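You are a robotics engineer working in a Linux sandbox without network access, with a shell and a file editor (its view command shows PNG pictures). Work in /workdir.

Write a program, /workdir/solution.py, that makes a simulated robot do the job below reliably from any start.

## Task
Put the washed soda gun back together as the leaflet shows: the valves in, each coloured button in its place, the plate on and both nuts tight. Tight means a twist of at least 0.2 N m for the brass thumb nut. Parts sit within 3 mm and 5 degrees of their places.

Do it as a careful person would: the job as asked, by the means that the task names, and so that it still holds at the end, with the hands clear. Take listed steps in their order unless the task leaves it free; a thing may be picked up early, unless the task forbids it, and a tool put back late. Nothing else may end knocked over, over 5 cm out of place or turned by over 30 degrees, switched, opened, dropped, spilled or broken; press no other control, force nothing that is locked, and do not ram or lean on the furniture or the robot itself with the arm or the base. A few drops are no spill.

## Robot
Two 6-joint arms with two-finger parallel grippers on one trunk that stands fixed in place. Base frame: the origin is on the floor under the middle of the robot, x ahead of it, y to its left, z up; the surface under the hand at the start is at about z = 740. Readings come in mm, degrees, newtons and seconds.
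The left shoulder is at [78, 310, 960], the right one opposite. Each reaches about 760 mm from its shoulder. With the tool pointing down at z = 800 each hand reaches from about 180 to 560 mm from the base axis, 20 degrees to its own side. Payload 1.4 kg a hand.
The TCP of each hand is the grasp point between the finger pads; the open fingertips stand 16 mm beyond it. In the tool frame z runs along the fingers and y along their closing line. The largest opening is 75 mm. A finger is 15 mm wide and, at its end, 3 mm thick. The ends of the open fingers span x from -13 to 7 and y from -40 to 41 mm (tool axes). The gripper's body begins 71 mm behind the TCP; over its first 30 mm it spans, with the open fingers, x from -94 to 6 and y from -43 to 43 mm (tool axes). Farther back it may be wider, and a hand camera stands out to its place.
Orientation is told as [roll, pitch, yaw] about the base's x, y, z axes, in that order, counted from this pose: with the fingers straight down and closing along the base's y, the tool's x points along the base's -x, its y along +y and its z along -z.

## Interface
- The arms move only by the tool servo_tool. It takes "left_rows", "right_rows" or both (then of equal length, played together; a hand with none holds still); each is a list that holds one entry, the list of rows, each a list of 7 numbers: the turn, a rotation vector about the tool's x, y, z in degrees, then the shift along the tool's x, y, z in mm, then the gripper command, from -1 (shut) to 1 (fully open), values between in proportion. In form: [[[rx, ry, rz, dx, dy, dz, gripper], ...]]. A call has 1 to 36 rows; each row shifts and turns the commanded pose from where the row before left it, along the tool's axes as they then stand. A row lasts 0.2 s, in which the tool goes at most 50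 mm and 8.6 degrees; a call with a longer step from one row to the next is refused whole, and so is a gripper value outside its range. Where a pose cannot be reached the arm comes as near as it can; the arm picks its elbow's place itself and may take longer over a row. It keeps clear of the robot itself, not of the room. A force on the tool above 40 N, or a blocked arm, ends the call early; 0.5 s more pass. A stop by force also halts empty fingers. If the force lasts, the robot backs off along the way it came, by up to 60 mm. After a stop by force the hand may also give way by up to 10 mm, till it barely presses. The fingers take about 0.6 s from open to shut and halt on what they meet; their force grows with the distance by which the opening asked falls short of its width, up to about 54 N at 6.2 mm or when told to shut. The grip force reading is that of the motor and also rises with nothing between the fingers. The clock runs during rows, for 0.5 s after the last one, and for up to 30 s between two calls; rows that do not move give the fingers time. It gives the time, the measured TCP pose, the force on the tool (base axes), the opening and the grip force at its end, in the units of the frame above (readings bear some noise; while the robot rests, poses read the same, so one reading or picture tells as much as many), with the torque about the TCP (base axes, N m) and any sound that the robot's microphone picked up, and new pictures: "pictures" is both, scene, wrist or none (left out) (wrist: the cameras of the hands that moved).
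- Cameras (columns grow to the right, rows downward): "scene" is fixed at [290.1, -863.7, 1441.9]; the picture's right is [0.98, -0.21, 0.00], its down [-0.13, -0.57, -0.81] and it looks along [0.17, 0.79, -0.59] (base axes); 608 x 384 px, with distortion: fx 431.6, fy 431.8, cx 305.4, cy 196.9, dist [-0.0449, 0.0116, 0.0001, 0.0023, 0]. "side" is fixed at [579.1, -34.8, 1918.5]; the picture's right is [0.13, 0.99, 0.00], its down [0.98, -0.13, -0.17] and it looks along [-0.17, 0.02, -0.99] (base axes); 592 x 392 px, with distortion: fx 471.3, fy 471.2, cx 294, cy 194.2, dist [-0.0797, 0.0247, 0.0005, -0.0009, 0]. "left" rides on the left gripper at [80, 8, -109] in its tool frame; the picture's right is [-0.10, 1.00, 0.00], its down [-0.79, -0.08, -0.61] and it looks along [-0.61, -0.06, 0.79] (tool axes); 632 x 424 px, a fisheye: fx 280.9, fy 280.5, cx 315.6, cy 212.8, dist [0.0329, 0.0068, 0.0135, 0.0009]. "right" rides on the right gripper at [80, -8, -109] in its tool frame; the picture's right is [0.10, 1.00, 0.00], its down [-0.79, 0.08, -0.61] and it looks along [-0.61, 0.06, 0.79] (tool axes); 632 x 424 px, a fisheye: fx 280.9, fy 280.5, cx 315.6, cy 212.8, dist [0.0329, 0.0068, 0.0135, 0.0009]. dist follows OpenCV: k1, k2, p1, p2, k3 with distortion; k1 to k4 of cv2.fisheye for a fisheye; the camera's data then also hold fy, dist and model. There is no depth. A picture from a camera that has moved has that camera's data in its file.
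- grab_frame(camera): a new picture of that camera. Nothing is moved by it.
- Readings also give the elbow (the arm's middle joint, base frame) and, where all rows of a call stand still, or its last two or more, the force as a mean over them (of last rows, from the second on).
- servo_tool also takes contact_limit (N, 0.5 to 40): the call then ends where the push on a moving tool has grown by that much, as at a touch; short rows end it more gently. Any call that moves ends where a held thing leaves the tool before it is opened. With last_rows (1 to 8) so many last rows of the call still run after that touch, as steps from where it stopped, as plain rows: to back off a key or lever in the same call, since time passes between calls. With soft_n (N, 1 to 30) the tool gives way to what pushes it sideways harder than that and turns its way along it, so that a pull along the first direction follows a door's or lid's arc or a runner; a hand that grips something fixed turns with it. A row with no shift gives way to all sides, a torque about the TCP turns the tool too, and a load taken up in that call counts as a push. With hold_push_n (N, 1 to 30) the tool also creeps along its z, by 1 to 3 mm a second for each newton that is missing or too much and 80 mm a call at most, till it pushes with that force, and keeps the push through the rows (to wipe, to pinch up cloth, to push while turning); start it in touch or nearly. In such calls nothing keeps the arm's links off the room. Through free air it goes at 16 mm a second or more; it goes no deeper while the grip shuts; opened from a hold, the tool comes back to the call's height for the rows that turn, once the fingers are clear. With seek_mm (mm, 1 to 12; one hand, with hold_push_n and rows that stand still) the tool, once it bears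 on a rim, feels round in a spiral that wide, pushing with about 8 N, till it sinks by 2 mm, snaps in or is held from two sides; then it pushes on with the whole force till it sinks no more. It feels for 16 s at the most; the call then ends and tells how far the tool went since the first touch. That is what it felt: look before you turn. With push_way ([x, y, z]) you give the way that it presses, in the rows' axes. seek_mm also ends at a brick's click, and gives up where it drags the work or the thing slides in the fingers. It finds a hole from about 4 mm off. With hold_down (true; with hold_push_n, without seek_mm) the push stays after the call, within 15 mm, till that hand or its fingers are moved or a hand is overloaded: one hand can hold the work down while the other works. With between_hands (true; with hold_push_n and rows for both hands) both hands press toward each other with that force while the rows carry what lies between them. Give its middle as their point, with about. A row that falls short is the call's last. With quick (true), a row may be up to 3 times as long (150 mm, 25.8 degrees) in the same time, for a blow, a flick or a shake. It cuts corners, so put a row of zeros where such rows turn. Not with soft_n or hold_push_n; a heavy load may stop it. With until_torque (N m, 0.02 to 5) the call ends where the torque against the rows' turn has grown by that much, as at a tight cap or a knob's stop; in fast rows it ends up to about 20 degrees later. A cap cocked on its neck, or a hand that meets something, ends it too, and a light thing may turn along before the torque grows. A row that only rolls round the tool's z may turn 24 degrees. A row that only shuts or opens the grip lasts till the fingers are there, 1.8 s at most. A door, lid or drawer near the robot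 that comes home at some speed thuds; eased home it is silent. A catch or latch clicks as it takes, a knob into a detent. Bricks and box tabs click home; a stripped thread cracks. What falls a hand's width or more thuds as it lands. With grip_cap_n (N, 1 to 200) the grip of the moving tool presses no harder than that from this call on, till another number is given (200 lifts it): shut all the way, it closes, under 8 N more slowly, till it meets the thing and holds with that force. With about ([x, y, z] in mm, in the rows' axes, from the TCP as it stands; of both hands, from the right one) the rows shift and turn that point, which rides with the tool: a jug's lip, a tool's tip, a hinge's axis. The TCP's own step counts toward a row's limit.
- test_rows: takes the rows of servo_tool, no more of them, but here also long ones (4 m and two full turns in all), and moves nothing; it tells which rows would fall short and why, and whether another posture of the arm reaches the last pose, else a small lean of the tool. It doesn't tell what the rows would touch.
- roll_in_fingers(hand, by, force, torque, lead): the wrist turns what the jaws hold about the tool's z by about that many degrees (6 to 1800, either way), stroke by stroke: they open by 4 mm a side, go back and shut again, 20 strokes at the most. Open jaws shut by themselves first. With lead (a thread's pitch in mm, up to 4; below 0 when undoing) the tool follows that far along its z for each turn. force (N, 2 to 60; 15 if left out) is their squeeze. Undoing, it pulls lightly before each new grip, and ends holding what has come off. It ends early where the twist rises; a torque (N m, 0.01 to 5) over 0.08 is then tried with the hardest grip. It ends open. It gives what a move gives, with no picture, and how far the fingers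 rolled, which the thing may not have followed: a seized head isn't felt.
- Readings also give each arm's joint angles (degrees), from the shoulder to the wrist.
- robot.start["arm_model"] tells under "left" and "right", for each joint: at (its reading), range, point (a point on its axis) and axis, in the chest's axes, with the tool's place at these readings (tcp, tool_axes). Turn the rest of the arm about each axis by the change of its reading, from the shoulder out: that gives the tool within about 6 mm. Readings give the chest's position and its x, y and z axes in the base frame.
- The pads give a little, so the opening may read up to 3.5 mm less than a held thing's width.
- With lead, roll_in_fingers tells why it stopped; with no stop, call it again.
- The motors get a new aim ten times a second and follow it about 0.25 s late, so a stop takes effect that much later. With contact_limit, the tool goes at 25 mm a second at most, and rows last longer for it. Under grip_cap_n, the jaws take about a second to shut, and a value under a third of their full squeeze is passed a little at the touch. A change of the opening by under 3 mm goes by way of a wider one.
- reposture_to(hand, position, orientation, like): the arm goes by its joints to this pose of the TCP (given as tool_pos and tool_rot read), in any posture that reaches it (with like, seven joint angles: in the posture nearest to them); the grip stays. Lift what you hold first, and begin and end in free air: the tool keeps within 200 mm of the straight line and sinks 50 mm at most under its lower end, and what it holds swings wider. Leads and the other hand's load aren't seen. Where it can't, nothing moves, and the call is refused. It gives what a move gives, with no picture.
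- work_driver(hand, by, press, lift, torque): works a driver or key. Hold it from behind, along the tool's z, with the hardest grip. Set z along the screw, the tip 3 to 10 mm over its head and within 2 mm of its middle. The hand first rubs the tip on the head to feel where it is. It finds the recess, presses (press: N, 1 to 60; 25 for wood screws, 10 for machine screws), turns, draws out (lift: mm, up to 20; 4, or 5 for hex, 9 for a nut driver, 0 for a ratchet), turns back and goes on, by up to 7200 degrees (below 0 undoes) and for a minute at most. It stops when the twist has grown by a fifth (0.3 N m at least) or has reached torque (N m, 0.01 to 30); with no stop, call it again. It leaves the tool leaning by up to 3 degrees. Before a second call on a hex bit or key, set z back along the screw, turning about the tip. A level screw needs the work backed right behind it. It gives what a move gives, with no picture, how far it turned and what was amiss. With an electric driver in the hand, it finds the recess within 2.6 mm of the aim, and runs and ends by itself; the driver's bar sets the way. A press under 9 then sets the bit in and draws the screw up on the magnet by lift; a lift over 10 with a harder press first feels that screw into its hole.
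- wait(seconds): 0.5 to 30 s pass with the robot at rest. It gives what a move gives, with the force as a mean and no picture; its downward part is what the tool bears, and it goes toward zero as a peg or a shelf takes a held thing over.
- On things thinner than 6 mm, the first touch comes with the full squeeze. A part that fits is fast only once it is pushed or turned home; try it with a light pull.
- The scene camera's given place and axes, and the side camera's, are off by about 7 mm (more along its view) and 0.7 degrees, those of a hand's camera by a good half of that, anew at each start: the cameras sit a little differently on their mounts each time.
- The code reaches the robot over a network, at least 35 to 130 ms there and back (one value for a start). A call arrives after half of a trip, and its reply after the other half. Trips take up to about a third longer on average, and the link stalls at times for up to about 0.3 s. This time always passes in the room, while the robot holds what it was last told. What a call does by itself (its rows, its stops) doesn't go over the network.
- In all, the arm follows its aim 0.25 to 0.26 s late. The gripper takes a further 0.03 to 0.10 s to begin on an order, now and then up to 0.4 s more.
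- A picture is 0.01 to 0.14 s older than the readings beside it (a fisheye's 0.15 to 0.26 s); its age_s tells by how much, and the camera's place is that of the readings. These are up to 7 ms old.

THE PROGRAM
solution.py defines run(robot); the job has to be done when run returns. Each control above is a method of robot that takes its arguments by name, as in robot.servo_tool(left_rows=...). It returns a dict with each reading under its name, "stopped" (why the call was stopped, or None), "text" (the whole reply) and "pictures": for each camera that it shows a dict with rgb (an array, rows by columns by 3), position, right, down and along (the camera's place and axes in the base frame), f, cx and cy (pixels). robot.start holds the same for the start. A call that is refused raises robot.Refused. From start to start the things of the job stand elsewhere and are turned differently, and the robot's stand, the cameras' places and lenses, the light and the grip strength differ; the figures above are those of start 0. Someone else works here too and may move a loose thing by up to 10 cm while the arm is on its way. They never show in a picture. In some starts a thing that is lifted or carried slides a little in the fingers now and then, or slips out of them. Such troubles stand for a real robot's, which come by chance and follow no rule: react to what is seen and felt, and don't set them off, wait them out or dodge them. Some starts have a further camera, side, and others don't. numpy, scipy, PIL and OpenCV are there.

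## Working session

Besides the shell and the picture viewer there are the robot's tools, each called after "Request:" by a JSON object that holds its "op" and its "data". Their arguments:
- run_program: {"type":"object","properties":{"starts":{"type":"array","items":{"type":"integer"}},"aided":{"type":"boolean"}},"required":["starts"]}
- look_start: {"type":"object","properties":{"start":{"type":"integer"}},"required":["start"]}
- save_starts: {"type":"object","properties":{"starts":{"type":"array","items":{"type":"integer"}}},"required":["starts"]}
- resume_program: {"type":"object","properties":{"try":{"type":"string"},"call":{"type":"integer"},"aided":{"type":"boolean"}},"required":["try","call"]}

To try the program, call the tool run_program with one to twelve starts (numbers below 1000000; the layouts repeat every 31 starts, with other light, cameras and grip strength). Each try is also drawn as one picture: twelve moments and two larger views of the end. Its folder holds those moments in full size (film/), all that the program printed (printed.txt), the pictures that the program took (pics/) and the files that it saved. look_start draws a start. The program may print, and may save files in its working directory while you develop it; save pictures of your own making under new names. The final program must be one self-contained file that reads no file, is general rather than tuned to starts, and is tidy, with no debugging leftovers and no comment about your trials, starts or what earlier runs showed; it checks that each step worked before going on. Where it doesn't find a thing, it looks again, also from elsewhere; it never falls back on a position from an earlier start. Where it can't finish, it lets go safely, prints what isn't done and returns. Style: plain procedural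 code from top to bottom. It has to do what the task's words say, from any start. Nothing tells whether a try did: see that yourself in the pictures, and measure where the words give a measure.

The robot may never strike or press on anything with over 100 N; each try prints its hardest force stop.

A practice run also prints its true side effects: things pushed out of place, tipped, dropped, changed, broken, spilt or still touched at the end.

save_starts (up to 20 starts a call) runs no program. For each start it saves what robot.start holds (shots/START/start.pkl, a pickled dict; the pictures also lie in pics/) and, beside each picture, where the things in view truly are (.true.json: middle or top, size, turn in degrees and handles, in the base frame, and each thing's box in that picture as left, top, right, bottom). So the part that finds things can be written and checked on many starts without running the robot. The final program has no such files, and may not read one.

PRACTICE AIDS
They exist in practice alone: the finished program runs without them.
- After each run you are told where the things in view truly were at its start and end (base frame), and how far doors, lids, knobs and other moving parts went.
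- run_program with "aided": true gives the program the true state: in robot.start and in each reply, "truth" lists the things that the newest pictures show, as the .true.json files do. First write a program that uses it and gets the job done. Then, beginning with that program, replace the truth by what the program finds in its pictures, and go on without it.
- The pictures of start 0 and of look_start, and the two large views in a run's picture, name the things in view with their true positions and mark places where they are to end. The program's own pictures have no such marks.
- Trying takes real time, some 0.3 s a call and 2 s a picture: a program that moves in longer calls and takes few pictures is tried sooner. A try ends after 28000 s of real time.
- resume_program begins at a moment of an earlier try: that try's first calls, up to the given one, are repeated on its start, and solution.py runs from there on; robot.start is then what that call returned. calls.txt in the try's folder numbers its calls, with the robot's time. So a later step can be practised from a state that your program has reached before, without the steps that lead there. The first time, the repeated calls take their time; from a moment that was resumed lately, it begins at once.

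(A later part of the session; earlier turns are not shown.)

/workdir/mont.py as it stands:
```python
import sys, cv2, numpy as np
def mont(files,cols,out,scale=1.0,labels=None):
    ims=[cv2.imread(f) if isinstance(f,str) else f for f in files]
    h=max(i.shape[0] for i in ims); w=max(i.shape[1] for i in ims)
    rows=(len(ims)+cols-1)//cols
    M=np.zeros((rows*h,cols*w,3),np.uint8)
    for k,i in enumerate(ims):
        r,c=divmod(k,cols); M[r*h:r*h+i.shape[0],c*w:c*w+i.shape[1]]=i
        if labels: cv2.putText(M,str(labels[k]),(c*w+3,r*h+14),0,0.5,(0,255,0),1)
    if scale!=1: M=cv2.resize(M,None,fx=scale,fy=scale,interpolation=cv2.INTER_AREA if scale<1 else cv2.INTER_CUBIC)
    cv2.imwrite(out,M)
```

View /workdir/v/a.png

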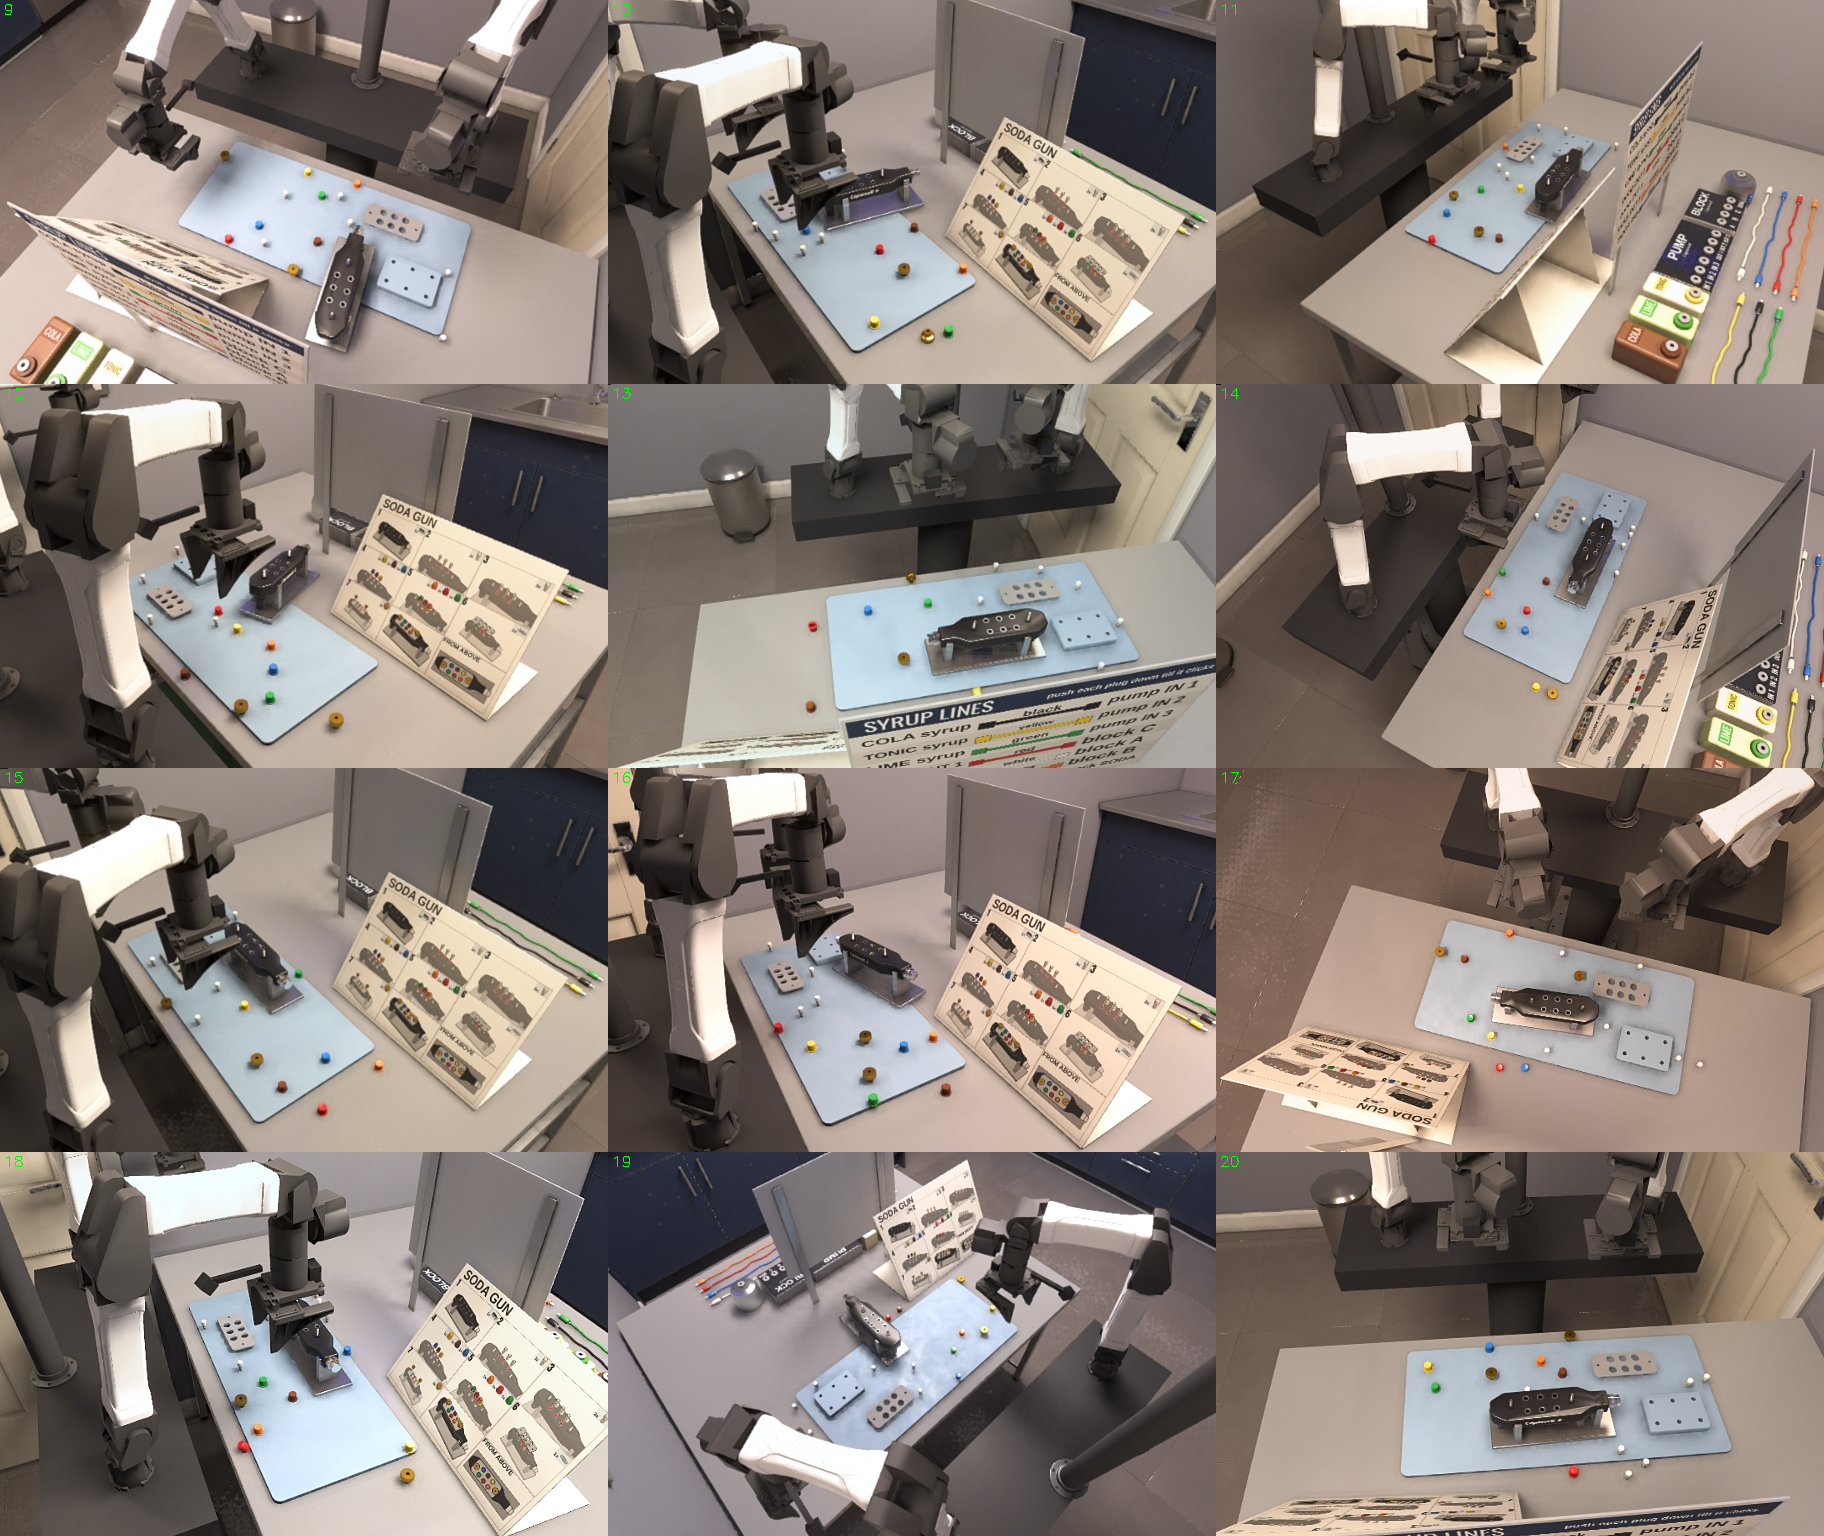

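View /workdir/v/b.png

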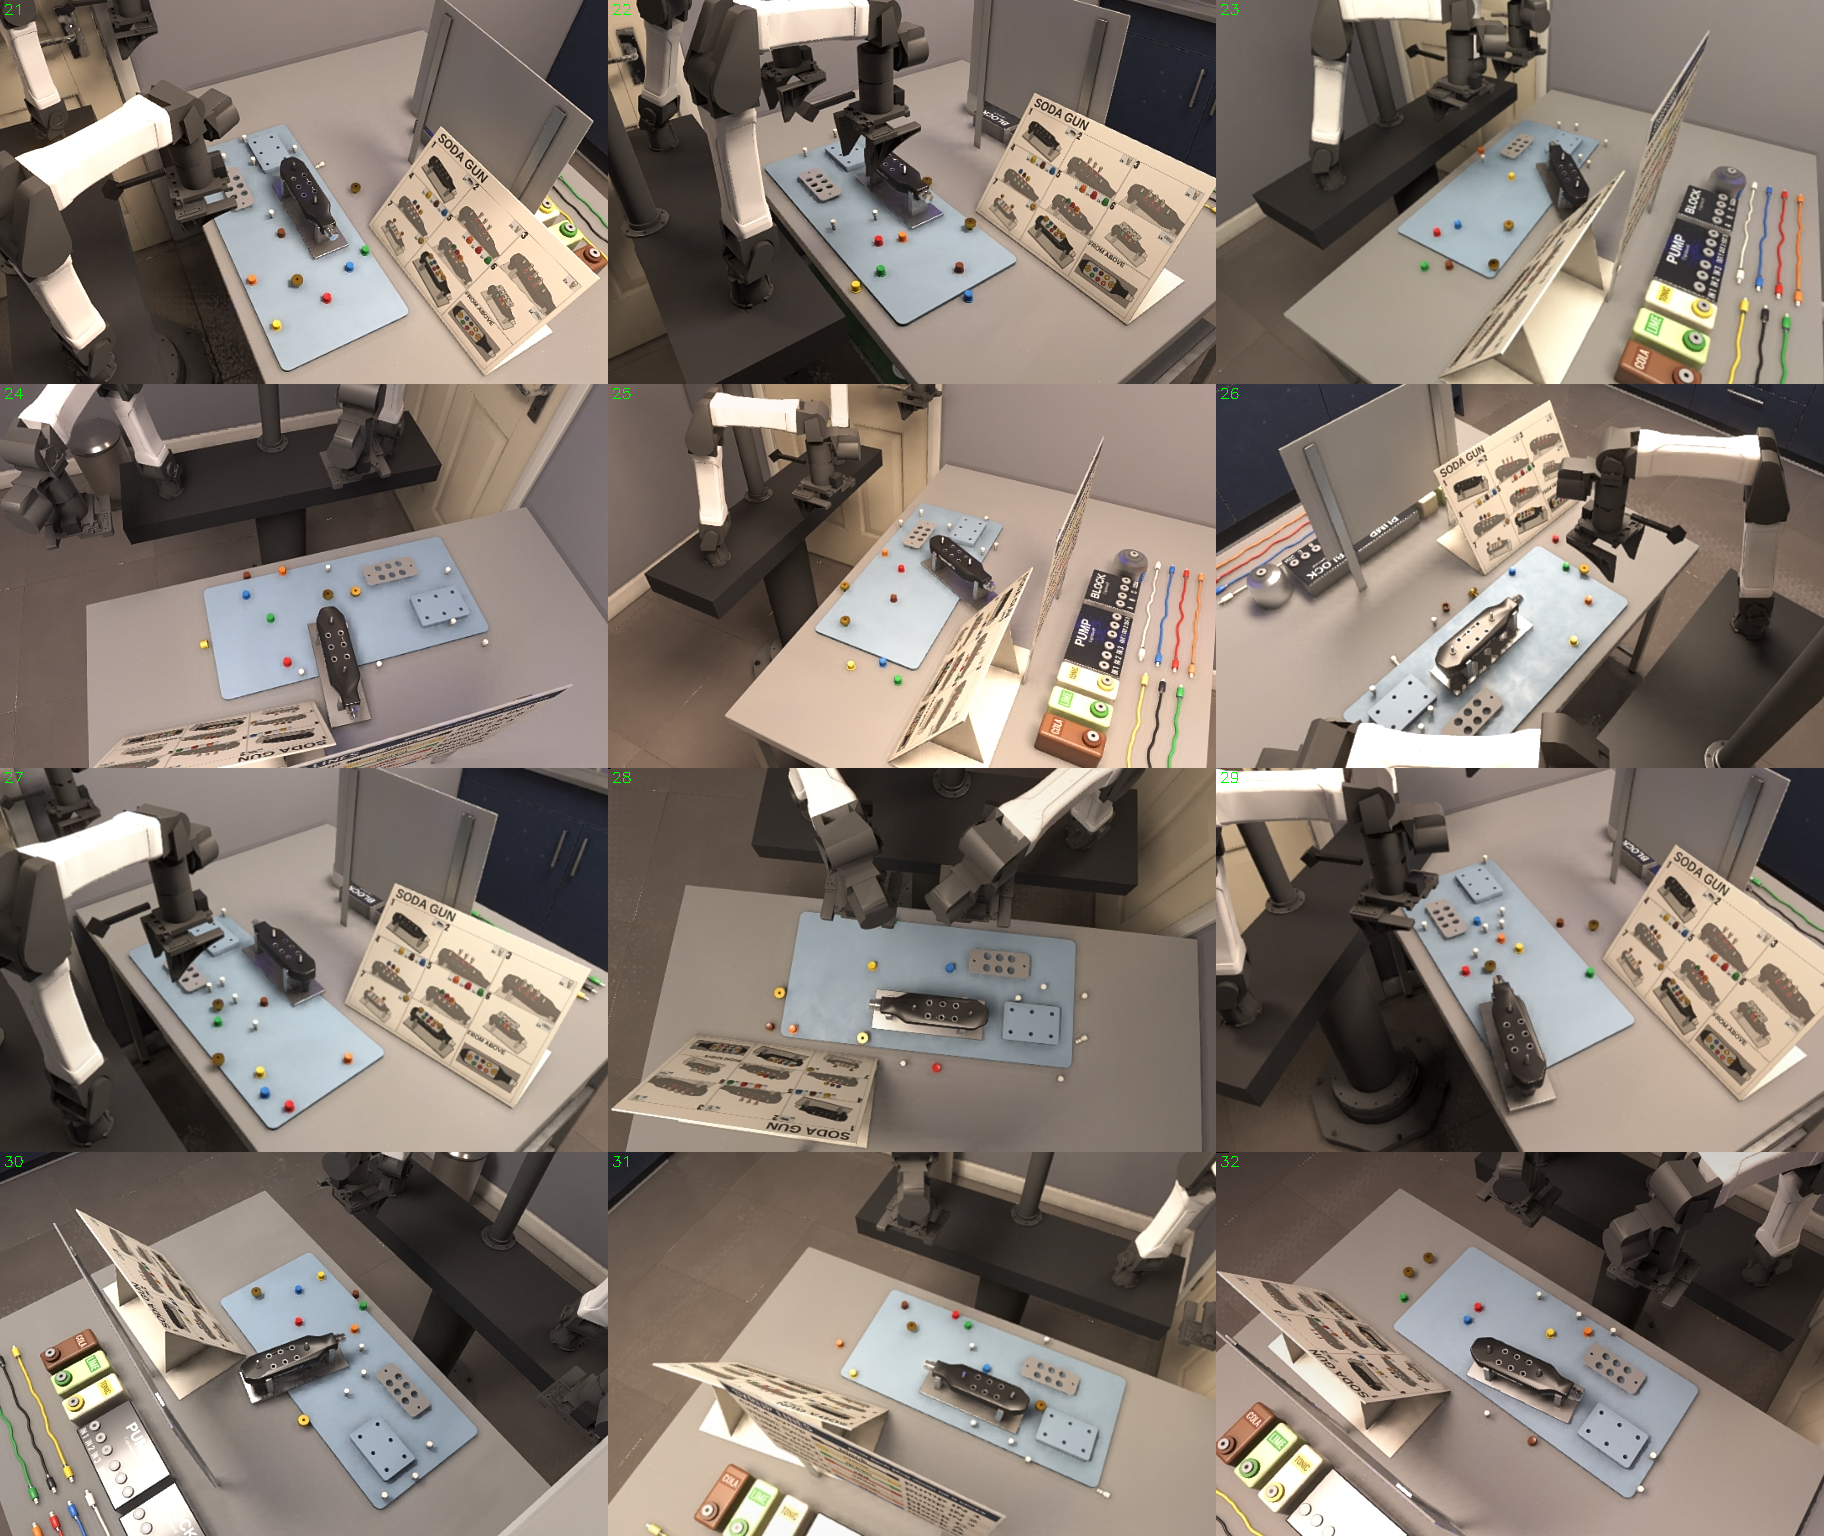

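```bash
mkdir -p /workdir/dev; cd /workdir; cat > dev/kin.py <<'E'
import numpy as np, cv2, time
from scipy.spatial.transform import Rotation as Rot

DOWN = np.diag([-1.0, 1.0, -1.0])
BASE = {'left': np.array([60.0, 300.0, 960.0]), 'right': np.array([60.0, -300.0, 960.0])}
def rz(a): return Rot.from_euler('z', a, degrees=True).as_matrix()
def ry(a): return Rot.from_euler('y', a, degrees=True).as_matrix()
def rx(a): return Rot.from_euler('x', a, degrees=True).as_matrix()
def from_rpy(r): return Rot.from_euler('xyz', r, degrees=True).as_matrix() @ DOWN
def to_rpy(R): return Rot.from_matrix(R @ DOWN).as_euler('xyz', degrees=True)
def attitude(yaw, lean): return rz(yaw) @ ry(-lean) @ DOWN
def ik(hand, p, R):
    w = np.asarray(p, float) - 44.4 * R[:, 0] - 166.2 * R[:, 2] - BASE[hand]
    az = np.degrees(np.arctan2(w[1], w[0]))
    L = rz(-az) @ R
    z = L[:, 2]
    side = np.degrees(np.arcsin(np.clip(z[1], -1, 1)))
    pitch = np.arctan2(z[0], -z[2])
    M = (ry(-np.degrees(pitch)) @ rx(side) @ DOWN).T @ L
    roll = np.degrees(np.arctan2(M[1, 0], M[0, 0]))
    r = np.hypot(w[0], w[1]) - 20 - 73.9 * np.sin(pitch)
    h = w[2] + 73.9 * np.cos(pitch)
    d = np.hypot(r, h)
    c = (d * d - 264.0 ** 2 - 252.3 ** 2) / (2 * 264.0 * 252.3)
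    e = np.arccos(np.clip(c, -1, 1))
    q2 = np.degrees(np.arctan2(r, h) - np.arctan2(252.3 * np.sin(e), 264 + 252.3 * np.cos(e)))
    q4 = np.degrees(e) + 13.77
    q5 = 180 - np.degrees(pitch) - q2 - q4
    return np.array([az, q2, q4, q5, side, roll]), 516.3 - d
def margin(hand, p, R):
    q, slack = ik(hand, p, R)
    return min(slack, 88 - abs(q[3]), 88 - abs(q[4]), 118 - abs(q[5]), 175 - q[2], 118 - q[1], q[1] + 88)
E
python3 - <<'E'
import sys; sys.path.insert(0,'dev')
from kin import *
import pickle
for i in (0,9,15):
    s=pickle.load(open(f'shots/{i}/start.pkl','rb'))
    for h in ('left','right'):
        print(h,np.round(ik(h,s[h+'_tool_pos'],from_rpy(s[h+'_tool_rot']))[0],1),s[h+'_joint angles'],s[h+'_tool_rot'])
for z in (760,870,920):
  print('z',z)
  for lean in (-60,-45,-30,-15,0,15,30,45,60):
    out=[]
    for dy in (0,30,60,90,110,130,150):
        rr=[r for r in range(100,800,5) if margin('left',BASE['left']*[1,1,0]+[r,0,z],attitude(dy,lean))>4]
        out.append(f'{rr[0]}-{rr[-1]}' if rr else '   -   ')
    print('%4d'%lean,*out)
E
```

```text
left [28.6  5.4 92.6 81.6  0.6 28.4] [-28.6, 5.4, 0.0, 92.6, 81.7, 90.6, -28.5] [0.7, 0.0, 0.2]
right [29.1 12.8 83.6 83.7  0.2 29. ] [29.2, 12.7, 0.0, 83.6, 83.8, 89.8, 29.0] [0.1, 0.2, 0.1]
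left [-9.7  4.9 92.4 82.6  0.3 -9.7] [9.7, 4.8, 0.0, 92.4, 82.7, 90.4, 9.7] [0.3, -0.2, 0.0]
right [-0.3 26.8 93.2 59.8 -0.4 -0.3] [-0.3, 26.7, 0.0, 93.3, 59.8, 90.4, -0.3] [-0.4, -0.1, 0.0]
left [-38.2   5.2  87.2  87.5  -0.3 -38. ] [38.2, 5.2, 0.0, 87.2, 87.5, 89.7, 38.0] [-0.3, 0.1, -0.2]
right [29.7 13.6 82.3 83.9 -0.2 29.5] [29.7, 13.6, 0.0, 82.3, 83.9, 90.2, 29.5] [-0.1, -0.3, 0.2]
z 760
 -60 100-195 100-210 100-280 100-445 100-565 100-350 100-220
 -45 100-265 100-285 100-360 100-485 100-565 100-370 100-120
 -30 100-345 100-365 100-425 100-505 100-565 135-345    -   
 -15 100-420 100-435 100-470 100-520 110-555 160-270    -   
   0 100-485 100-490 100-505 110-525 125-540 140-145    -   
  15 135-545 130-545 125-540 115-530 110-520    -       -   
  30 200-610 185-600 140-565 120-525    -       -       -   
  45 265-670 235-650 115-595 275-510    -       -       -   
  60 330-715 270-690 180-615    -       -       -       -   
z 870
 -60 100-125 100-140 100-200 100-405 100-570 100-350 100-160
 -45 100-190 100-210 100-290 100-465 100-565 100-370 100-140
 -30 100-275 100-295 100-370 100-485 100-555 100-345 100-180
 -15 100-370 100-385 100-435 100-500 100-540 100-270 100-130
   0 100-460 100-465 100-480 100-505 100-520 100-145    -   
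  15 100-525 100-525 100-515 100-500 100-485    -       -   
  30 100-590 100-580 100-545 120-495    -       -       -   
  45 135-655 100-635 115-575 275-470    -       -       -   
  60 285-710 125-685 180-610    -       -       -       -   
z 920
 -60    -       -       -    100-340 100-565 100-350 100-205
 -45 100-100 100-115 100-205 100-425 100-555 100-370 100-210
 -30 100-200 100-225 100-315 100-455 100-540 100-345 110-180
 -15 100-320 100-340 100-390 100-465 100-520 100-270 105-130
   0 100-430 100-435 100-450 100-470 100-485 100-145    -   
  15 100-505 100-505 100-495 100-470 100-440    -       -   
  30 100-575 100-565 100-530 120-455    -       -       -   
  45 110-640 105-620 115-560 275-420    -       -       -   
  60 180-700 130-675 180-595    -       -       -       -   
```

```bash
cd /workdir; cat > dev/mv.py <<'E'

import pickle
class S: pass
def init(robot):
    S.robot = robot; S.last = robot.start; S.n = 0
    S.cmd = {h: pose(h) for h in ('left', 'right')}
    S.grip = {h: min(1.0, robot.start[h + '_width'] / 37.5 - 1) for h in ('left', 'right')}
def pose(h): return np.array(S.last[h + '_tool_pos'], float), from_rpy(S.last[h + '_tool_rot'])
def rows_to(h, p0, R0, p, R, g, step=45, turn=8):
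    rv = Rot.from_matrix(R0.T @ R).as_rotvec(degrees=True)
    n = max(1, int(np.ceil(max(np.linalg.norm(p - p0) / step, np.linalg.norm(rv) / turn))))
    rows = []
    for k in range(n):
        Rk = R0 @ Rot.from_rotvec(rv * k / n, degrees=True).as_matrix()
        rows.append([*map(float, rv / n), *map(float, Rk.T @ (p - p0) / n), float(g)])
    return rows
def go(h, p, R=None, width=None, step=45, turn=8, still=1, pic=False, rel=False, **kw):
    p0, R0 = pose(h) if rel else S.cmd[h]
    p = np.array(p, float); R = R0 if R is None else R
    if width is not None: S.grip[h] = width / 37.5 - 1
    rows = rows_to(h, p0, R0, p, R, S.grip[h], step, turn) + [[0, 0, 0, 0, 0, 0, S.grip[h]]] * still
    t = time.time()
    for i in range(0, len(rows), 36):
        r = S.robot.servo_tool(**{h + '_rows': [rows[i:i + 36]]}, pictures='wrist' if pic and i + 36 >= len(rows) else 'none', **kw)
        if r['stopped']: break
    S.last = r; S.cmd[h] = (p, R)
    q, Q = pose(h)
    print(h, 'clk', r['clock'], 'aim', np.round(p, 1), 'err', np.round(q - p, 1), np.round(Rot.from_matrix(Q @ R.T).as_rotvec(degrees=True), 1), 'F', r[h + '_contact_force'], 'M', r[h + '_moment'], 'w', r[h + '_width'], r[h + '_grasp_force'], r['stopped'], 'dt %.1f' % (time.time() - t))
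    if pic: keep(r)
    return r
def keep(r):
    S.n += 1
    pickle.dump(r, open('r%03d.pkl' % S.n, 'wb'))
def true(name):
    return [t for t in S.robot.start['truth'] if name in t['name']]
E
cat > dev/e1.py <<'E'
def run(robot):
    init(robot)
    import os; print(os.getcwd(), os.listdir('.'))
    print(robot.start['truth'][:2] if isinstance(robot.start['truth'],list) else robot.start['truth'])
    go('right', [450,-250,1000], attitude(0,20), pic=True)
    go('right', [450,-250,1000], attitude(0,20))
    go('right', [450,-250,1000], attitude(0,20))
    r=go('right', [560,-200,940], attitude(0,30), pic=True)
    print(r['text'])
    go('right', [330,-330,1000], attitude(0,0))
    go('left', [440,160,960], attitude(-30,0), pic=True)
    go('left', [455,90,910], attitude(-30,0), pic=True)
    go('left', [470,70,895], attitude(-30,10), pic=True)
    go('left', [400,66,930], attitude(-30,0))
    go('left', [340,10,830], attitude(-30,0), pic=True)
    go('left', [350,15,800], attitude(-30,0), pic=True)
    go('left', [385,75,800], attitude(-30,0), pic=True)
    go('left', [350,216,850], attitude(0,0), pic=True)
    go('left', [330,216,810], attitude(0,30), pic=True)
    go('left', [420,216,830], attitude(0,10), pic=True)
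    go('left', [500,380,850], attitude(0,10))
    go('left', [555,410,790], attitude(0,15), pic=True)
    print(robot.grab_frame(camera='left').keys())
E
cat dev/kin.py dev/mv.py dev/e1.py > solution.py
```

```text
(no output)
```

Request:
{"op": "run_program", "data": {"starts": [0], "aided": true}}

```text
start 0: the program ran to its end; ended at 25 s after 18 calls; force stops 0; side effects: none; picture: runs/004_start0/film.png
truly, at the start (base frame, mm): soda gun body middle [488.0, 63.0, 805.0], turned -90.0 degrees; gun valve middle [257.0, 177.0, 753.0], turned 56.0 degrees; blue gun button middle [401.0, 66.0, 758.0], turned 94.0 degrees; gun valve middle [578.0, 234.0, 753.0], turned -150.0 degrees; brown gun button middle [314.0, -205.0, 758.0], turned 45.0 degrees; gun valve middle [555.0, 91.0, 763.0], turned -11.0 degrees; yellow gun button middle [557.0, -229.0, 758.0], turned 128.0 degrees; gun valve middle [573.0, 410.0, 745.0], turned -5.0 degrees; green gun button middle [300.0, -24.0, 758.0], turned 55.0 degrees; gun valve middle [363.0, 10.0, 763.0], turned 171.0 degrees; red gun button middle [284.0, -67.0, 758.0], turned 156.0 degrees; gun valve middle [559.0, 185.0, 763.0], turned 4.0 degrees; orange gun button middle [492.0, -308.0, 748.0], turned 2.0 degrees; button plate middle [353.0, 216.0, 761.0], turned -90.0 degrees; brass thumb nut middle [444.0, 219.0, 761.0], turned -23.0 degrees; brass thumb nut middle [373.0, -156.0, 761.0], turned -133.0 degrees
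truly, at the end (base frame, mm): soda gun body middle [488.0, 63.0, 805.0], turned -90.0 degrees; gun valve middle [257.0, 177.0, 753.0], turned 56.0 degrees; blue gun button middle [401.0, 66.0, 758.0], turned 94.0 degrees; gun valve middle [578.0, 234.0, 753.0], turned -150.0 degrees; brown gun button middle [314.0, -205.0, 758.0], turned 45.0 degrees; gun valve middle [555.0, 91.0, 763.0], turned -11.0 degrees; yellow gun button middle [557.0, -229.0, 758.0], turned 128.0 degrees; gun valve middle [573.0, 410.0, 745.0], turned -5.0 degrees; green gun button middle [300.0, -24.0, 758.0], turned 55.0 degrees; gun valve middle [363.0, 10.0, 763.0], turned 171.0 degrees; red gun button middle [284.0, -67.0, 758.0], turned 156.0 degrees; gun valve middle [559.0, 185.0, 763.0], turned 4.0 degrees; orange gun button middle [492.0, -308.0, 748.0], turned 2.0 degrees; button plate middle [353.0, 216.0, 761.0], turned -90.0 degrees; brass thumb nut middle [444.0, 219.0, 761.0], turned -23.0 degrees; brass thumb nut middle [373.0, -156.0, 761.0], turned -133.0 degrees
contact_force: [-0.5, 0.1, 0.7]
left_moment: [0.03, 0.03, -0.01]
left_width: 75.0
left_grasp_force: 0.1
left_joint angles: [-28.6, 5.4, 0.0, 92.6, 81.7, 90.6, -28.4]
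left_elbow: [100.3, 320.5, 1222.2]
right_tool_pos: [556.3, -202.1, 940.0]
right_tool_rot: [0.3, -29.5, 0.0]
right_contact_force: [-5.0, -2.0, -1.3]
right_moment: [0.01, -0.02, 0.05]
right_width: 75.0
right_grasp_force: 0.1
right_joint angles: [12.1, 35.9, 0.0, 68.4, 46.7, 95.6, 10.6]
right_elbow: [230.6, -262.3, 1173.9]
right joints allow a turn about the tool's z of: [110.0, -130.0]
chest position: [-0.4, -0.1, 959.9]
chest axes: [[1.0, 0.0, 0.0], [0.0, 1.0, 0.0], [0.0, 0.0, 1.0]]
right clk 7.5 aim [ 330. -330. 1000.] err [ 3.2 -1.2 -1. ] [-0.1 -0.2 -0.3] F [0.8, 0.3, 1.7] M [-0.03, -0.02, -0.03] w 75.0 0.1 None dt 1.9
left clk 9.9 aim [440. 160. 960.] err [-0.6 -0.4  1.9] [-0.3 -0.5 -0.1] F [-2.6, 1.3, -0.8] M [-0.02, -0.03, -0.03] w 75.0 0.0 None dt 4.4
left clk 11.2 aim [455.  90. 910.] err [0.8 1.4 2.6] [-0.5 -0.6 -0.1] F [-2.7, 1.0, -0.2] M [-0.01, -0.02, 0.04] w 75.0 0.2 None dt 3.3
left clk 12.4 aim [470.  70. 895.] err [ 0.1  1.1 -6. ] [ 0.5  0.6 -0.1] F [2.7, -1.6, 0.3] M [-0.01, 0.03, -0.02] w 75.0 0.0 None dt 3.1
left clk 13.6 aim [400.  66. 930.] err [ 0.9  0.4 -5.7] [0.2 0.5 0.1] F [2.5, -1.5, -0.4] M [0.0, -0.02, -0.03] w 75.0 0.0 None dt 1.3
left clk 15.0 aim [340.  10. 830.] err [ 1.6 -3.6  9. ] [-1.  -0.7 -0.1] F [0.6, 0.9, 0.8] M [-0.04, 0.03, -0.06] w 75.0 0.1 None dt 3.3
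left clk 15.9 aim [350.  15. 800.] err [-0.9 -3.4  4.7] [-0.5 -0.2  0.1] F [0.0, -0.5, 0.0] M [0.02, 0.02, 0.01] w 75.0 0.1 None dt 3.0
left clk 17.1 aim [385.  75. 800.] err [ -6.8 -12.6   1. ] [-0.5  0.7 -0.8] F [-1.3, -5.0, 4.3] M [0.23, -0.53, -0.13] w 74.6 0.1 None dt 3.8
left clk 18.7 aim [350. 216. 850.] err [ 1.  -1.5 -2.3] [-0.1  0.1 -0.5] F [-0.7, -0.1, 0.0] M [0.0, -0.03, 0.0] w 75.3 0.0 None dt 4.1
left clk 20.3 aim [330. 216. 810.] err [-0.1 -1.3 -0.3] [-0.1  0.4 -0. ] F [1.0, -0.9, 0.0] M [-0.03, 0.0, -0.04] w 75.3 0.1 None dt 3.7
left clk 21.7 aim [420. 216. 830.] err [-0.8 -2.1  1.5] [ 0.  -0.3  0.2] F [-2.7, 0.1, -1.0] M [0.0, 0.0, 0.01] w 75.3 0.0 None dt 3.2
left clk 23.5 aim [500. 380. 850.] err [-2.1 -0.1  2.7] [ 0.2 -0.3  0.3] F [-3.3, -0.7, -0.4] M [0.0, -0.04, -0.01] w 75.3 0.1 None dt 1.8
left clk 24.7 aim [555. 410. 790.] err [-0.3 -1.4  3.7] [0.3 0.  0.2] F [-4.9, -1.9, 0.8] M [0.01, 0.04, -0.01] w 75.3 0.0 None dt 4.1
dict_keys(['stopped', 'text', 'taken', 'truth', 'pictures'])
```

```bash
cd /workdir; ls runs/004_start0 runs/004_start0/pics; head -20 runs/004_start0/printed.txt; cat runs/004_start0/calls.txt | cut -c1-150 | head -5; python3 -c "
from mont import *
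import glob
f=sorted(glob.glob('runs/004_start0/pics/*.png')); f=[x for x in f if '000_' not in x]; print(f)
mont(f[:6],3,'v/a.png',1,[x[-12:] for x in f[:6]]);mont(f[6:12],3,'v/b.png',1,[x[-12:] for x in f[6:12]])"
```

```text
runs/004_start0:
calls.txt
film
film.png
pics
printed.txt
r001.pkl
r002.pkl
r003.pkl
r004.pkl
r005.pkl
r006.pkl
r007.pkl
r008.pkl
r009.pkl
r010.pkl
r011.pkl
r012.pkl
solution.py

runs/004_start0/pics:
000_left.json
000_left.png
000_right.json
000_right.png
000_scene.json
000_scene.png
000_side.json
000_side.png
001_right.json
001_right.png
004_right.json
004_right.png
007_left.json
007_left.png
008_left.json
008_left.png
010_left.json
010_left.png
012_left.json
012_left.png
013_left.json
013_left.png
014_left.json
014_left.png
016_left.json
016_left.png
017_left.json
017_left.png
018_left.json
018_left.png
021_left.json
021_left.png
022_left.json
022_left.png
/workdir/runs/004_start0 ['.link', 'solution.py', 'printed.txt', 'pics']
[{'name': 'soda gun body', 'centre': [488.0, 63.0, 805.0], 'size': [254.0, 90.0, 110.0], 'yaw': -90.0, 'tilt': 0, 'foot_top_z': [750.0, 860.0]}, {'name': 'gun valve', 'centre': [257.0, 177.0, 753.0], 'size': [12.0, 12.0, 27.0], 'yaw': 56.0, 'tilt': 0, 'foot_top_z': [740.0, 767.0]}]
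right clk 1.8 aim [ 450. -250. 1000.] err [-2.1  0.6  0. ] [-0.1  0.3 -0.3] F [-1.7, -0.2, -2.0] M [0.01, 0.01, -0.03] w 75.0 0.0 None dt 3.3
right clk 2.8 aim [ 450. -250. 1000.] err [-2.   0.6  0. ] [-0.1  0.2 -0.4] F [-1.7, -0.5, -1.8] M [-0.01, -0.02, -0.03] w 75.0 0.1 None dt 0.9
right clk 3.8 aim [ 450. -250. 1000.] err [-2.   0.6  0. ] [-0.1  0.2 -0.4] F [-2.0, -1.0, -1.6] M [0.01, 0.02, -0.04] w 75.0 0.1 None dt 0.8
right clk 5.3 aim [ 560. -200.  940.] err [-3.7 -2.1  0. ] [0.3 0.5 0.1] F [-5.0, -2.0, -1.3] M [0.01, -0.02, 0.05] w 75.0 0.1 None dt 3.1
clock: 5.3
left_tool_pos: [275.7, 443.7, 1007.8]
left_tool_rot: [0.7, 0.0, 0.1]
left_contact_force: [-0.5, 0.1, 0.7]
left_moment: [0.03, 0.03, -0.01]
left_width: 75.0
left_grasp_force: 0.1
left_joint angles: [-28.6, 5.4, 0.0, 92.6, 81.7, 90.6, -28.4]
left_elbow: [100.3, 320.5, 1222.2]
right_tool_pos: [556.3, -202.1, 940.0]
right_tool_rot: [0.3, -29.5, 0.0]
right_contact_force: [-5.0, -2.0, -1.3]
right_moment: [0.01, -0.02, 0.05]
right_width: 75.0
1 1.8 s servo_tool
2 2.8 s servo_tool
3 3.8 s servo_tool
4 5.3 s servo_tool
5 7.5 s servo_tool
['runs/004_start0/pics/001_right.png', 'runs/004_start0/pics/004_right.png', 'runs/004_start0/pics/007_left.png', 'runs/004_start0/pics/008_left.png', 'runs/004_start0/pics/010_left.png', 'runs/004_start0/pics/012_left.png', 'runs/004_start0/pics/013_left.png', 'runs/004_start0/pics/014_left.png', 'runs/004_start0/pics/016_left.png', 'runs/004_start0/pics/017_left.png', 'runs/004_start0/pics/018_left.png', 'runs/004_start0/pics/021_left.png', 'runs/004_start0/pics/022_left.png']
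```

View /workdir/v/a.png

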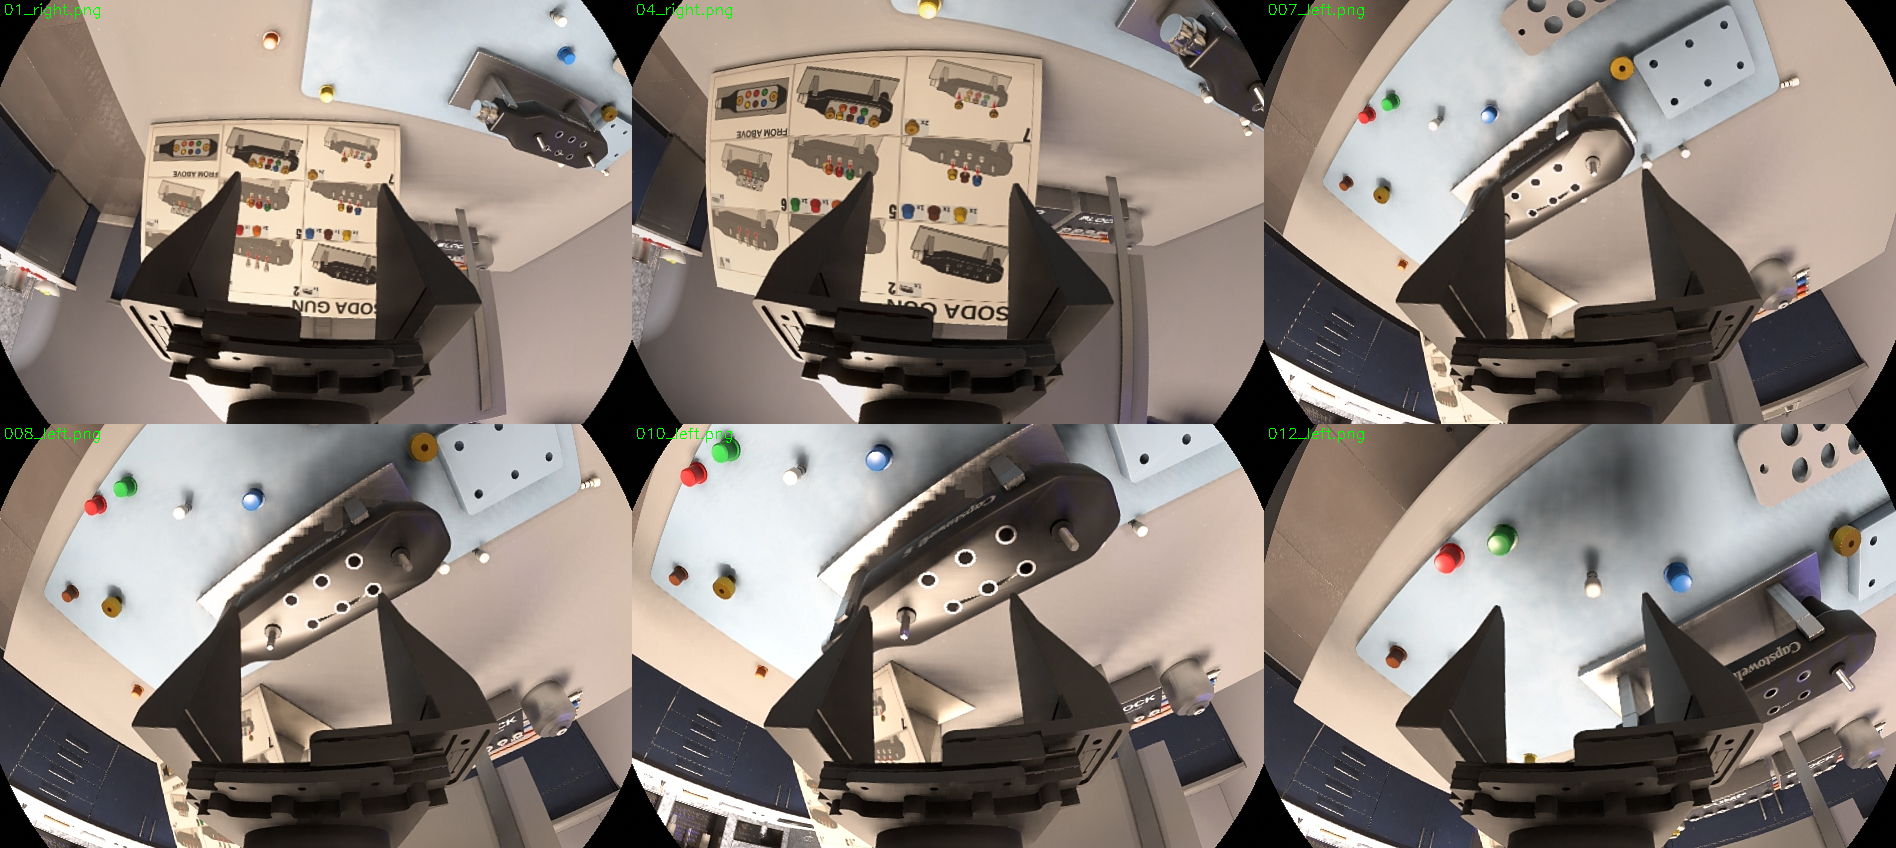

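View /workdir/v/b.png

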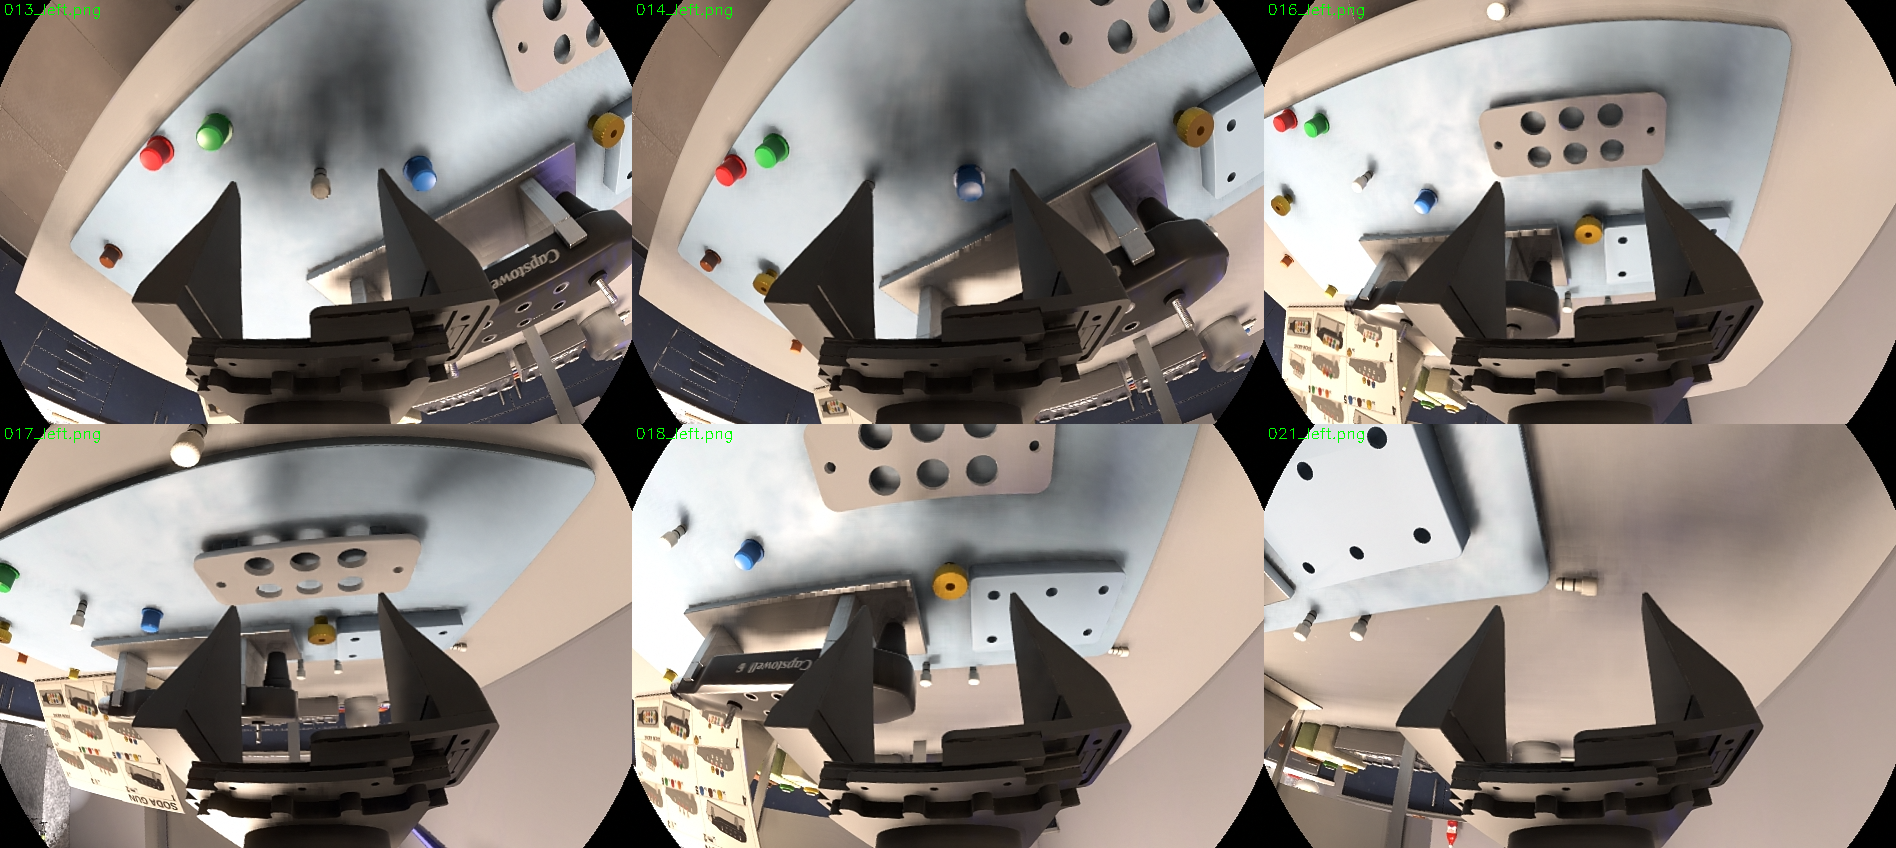

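```bash
cd /workdir; python3 -c "
from mont import *
P='runs/004_start0/pics/'
def c(f,x0,y0,w,h,s): return cv2.resize(cv2.imread(P+f)[y0:y0+h,x0:x0+w],None,fx=s,fy=s,interpolation=cv2.INTER_CUBIC)
cv2.imwrite('v/a.png',cv2.rotate(c('004_right.png',70,50,350,280,3.5),cv2.ROTATE_180))
mont([c('021_left.png',280,130,70,60,6),c('013_left.png',285,150,70,60,6),c('013_left.png',385,140,70,60,6),c('017_left.png',45,160,70,60,6),c('021_left.png',30,165,84,72,5),c('017_left.png',290,175,70,60,6),c('014_left.png',525,95,70,60,6),c('014_left.png',520,285,70,60,6)],4,'v/b.png')
"
```

```text
(no output)
```

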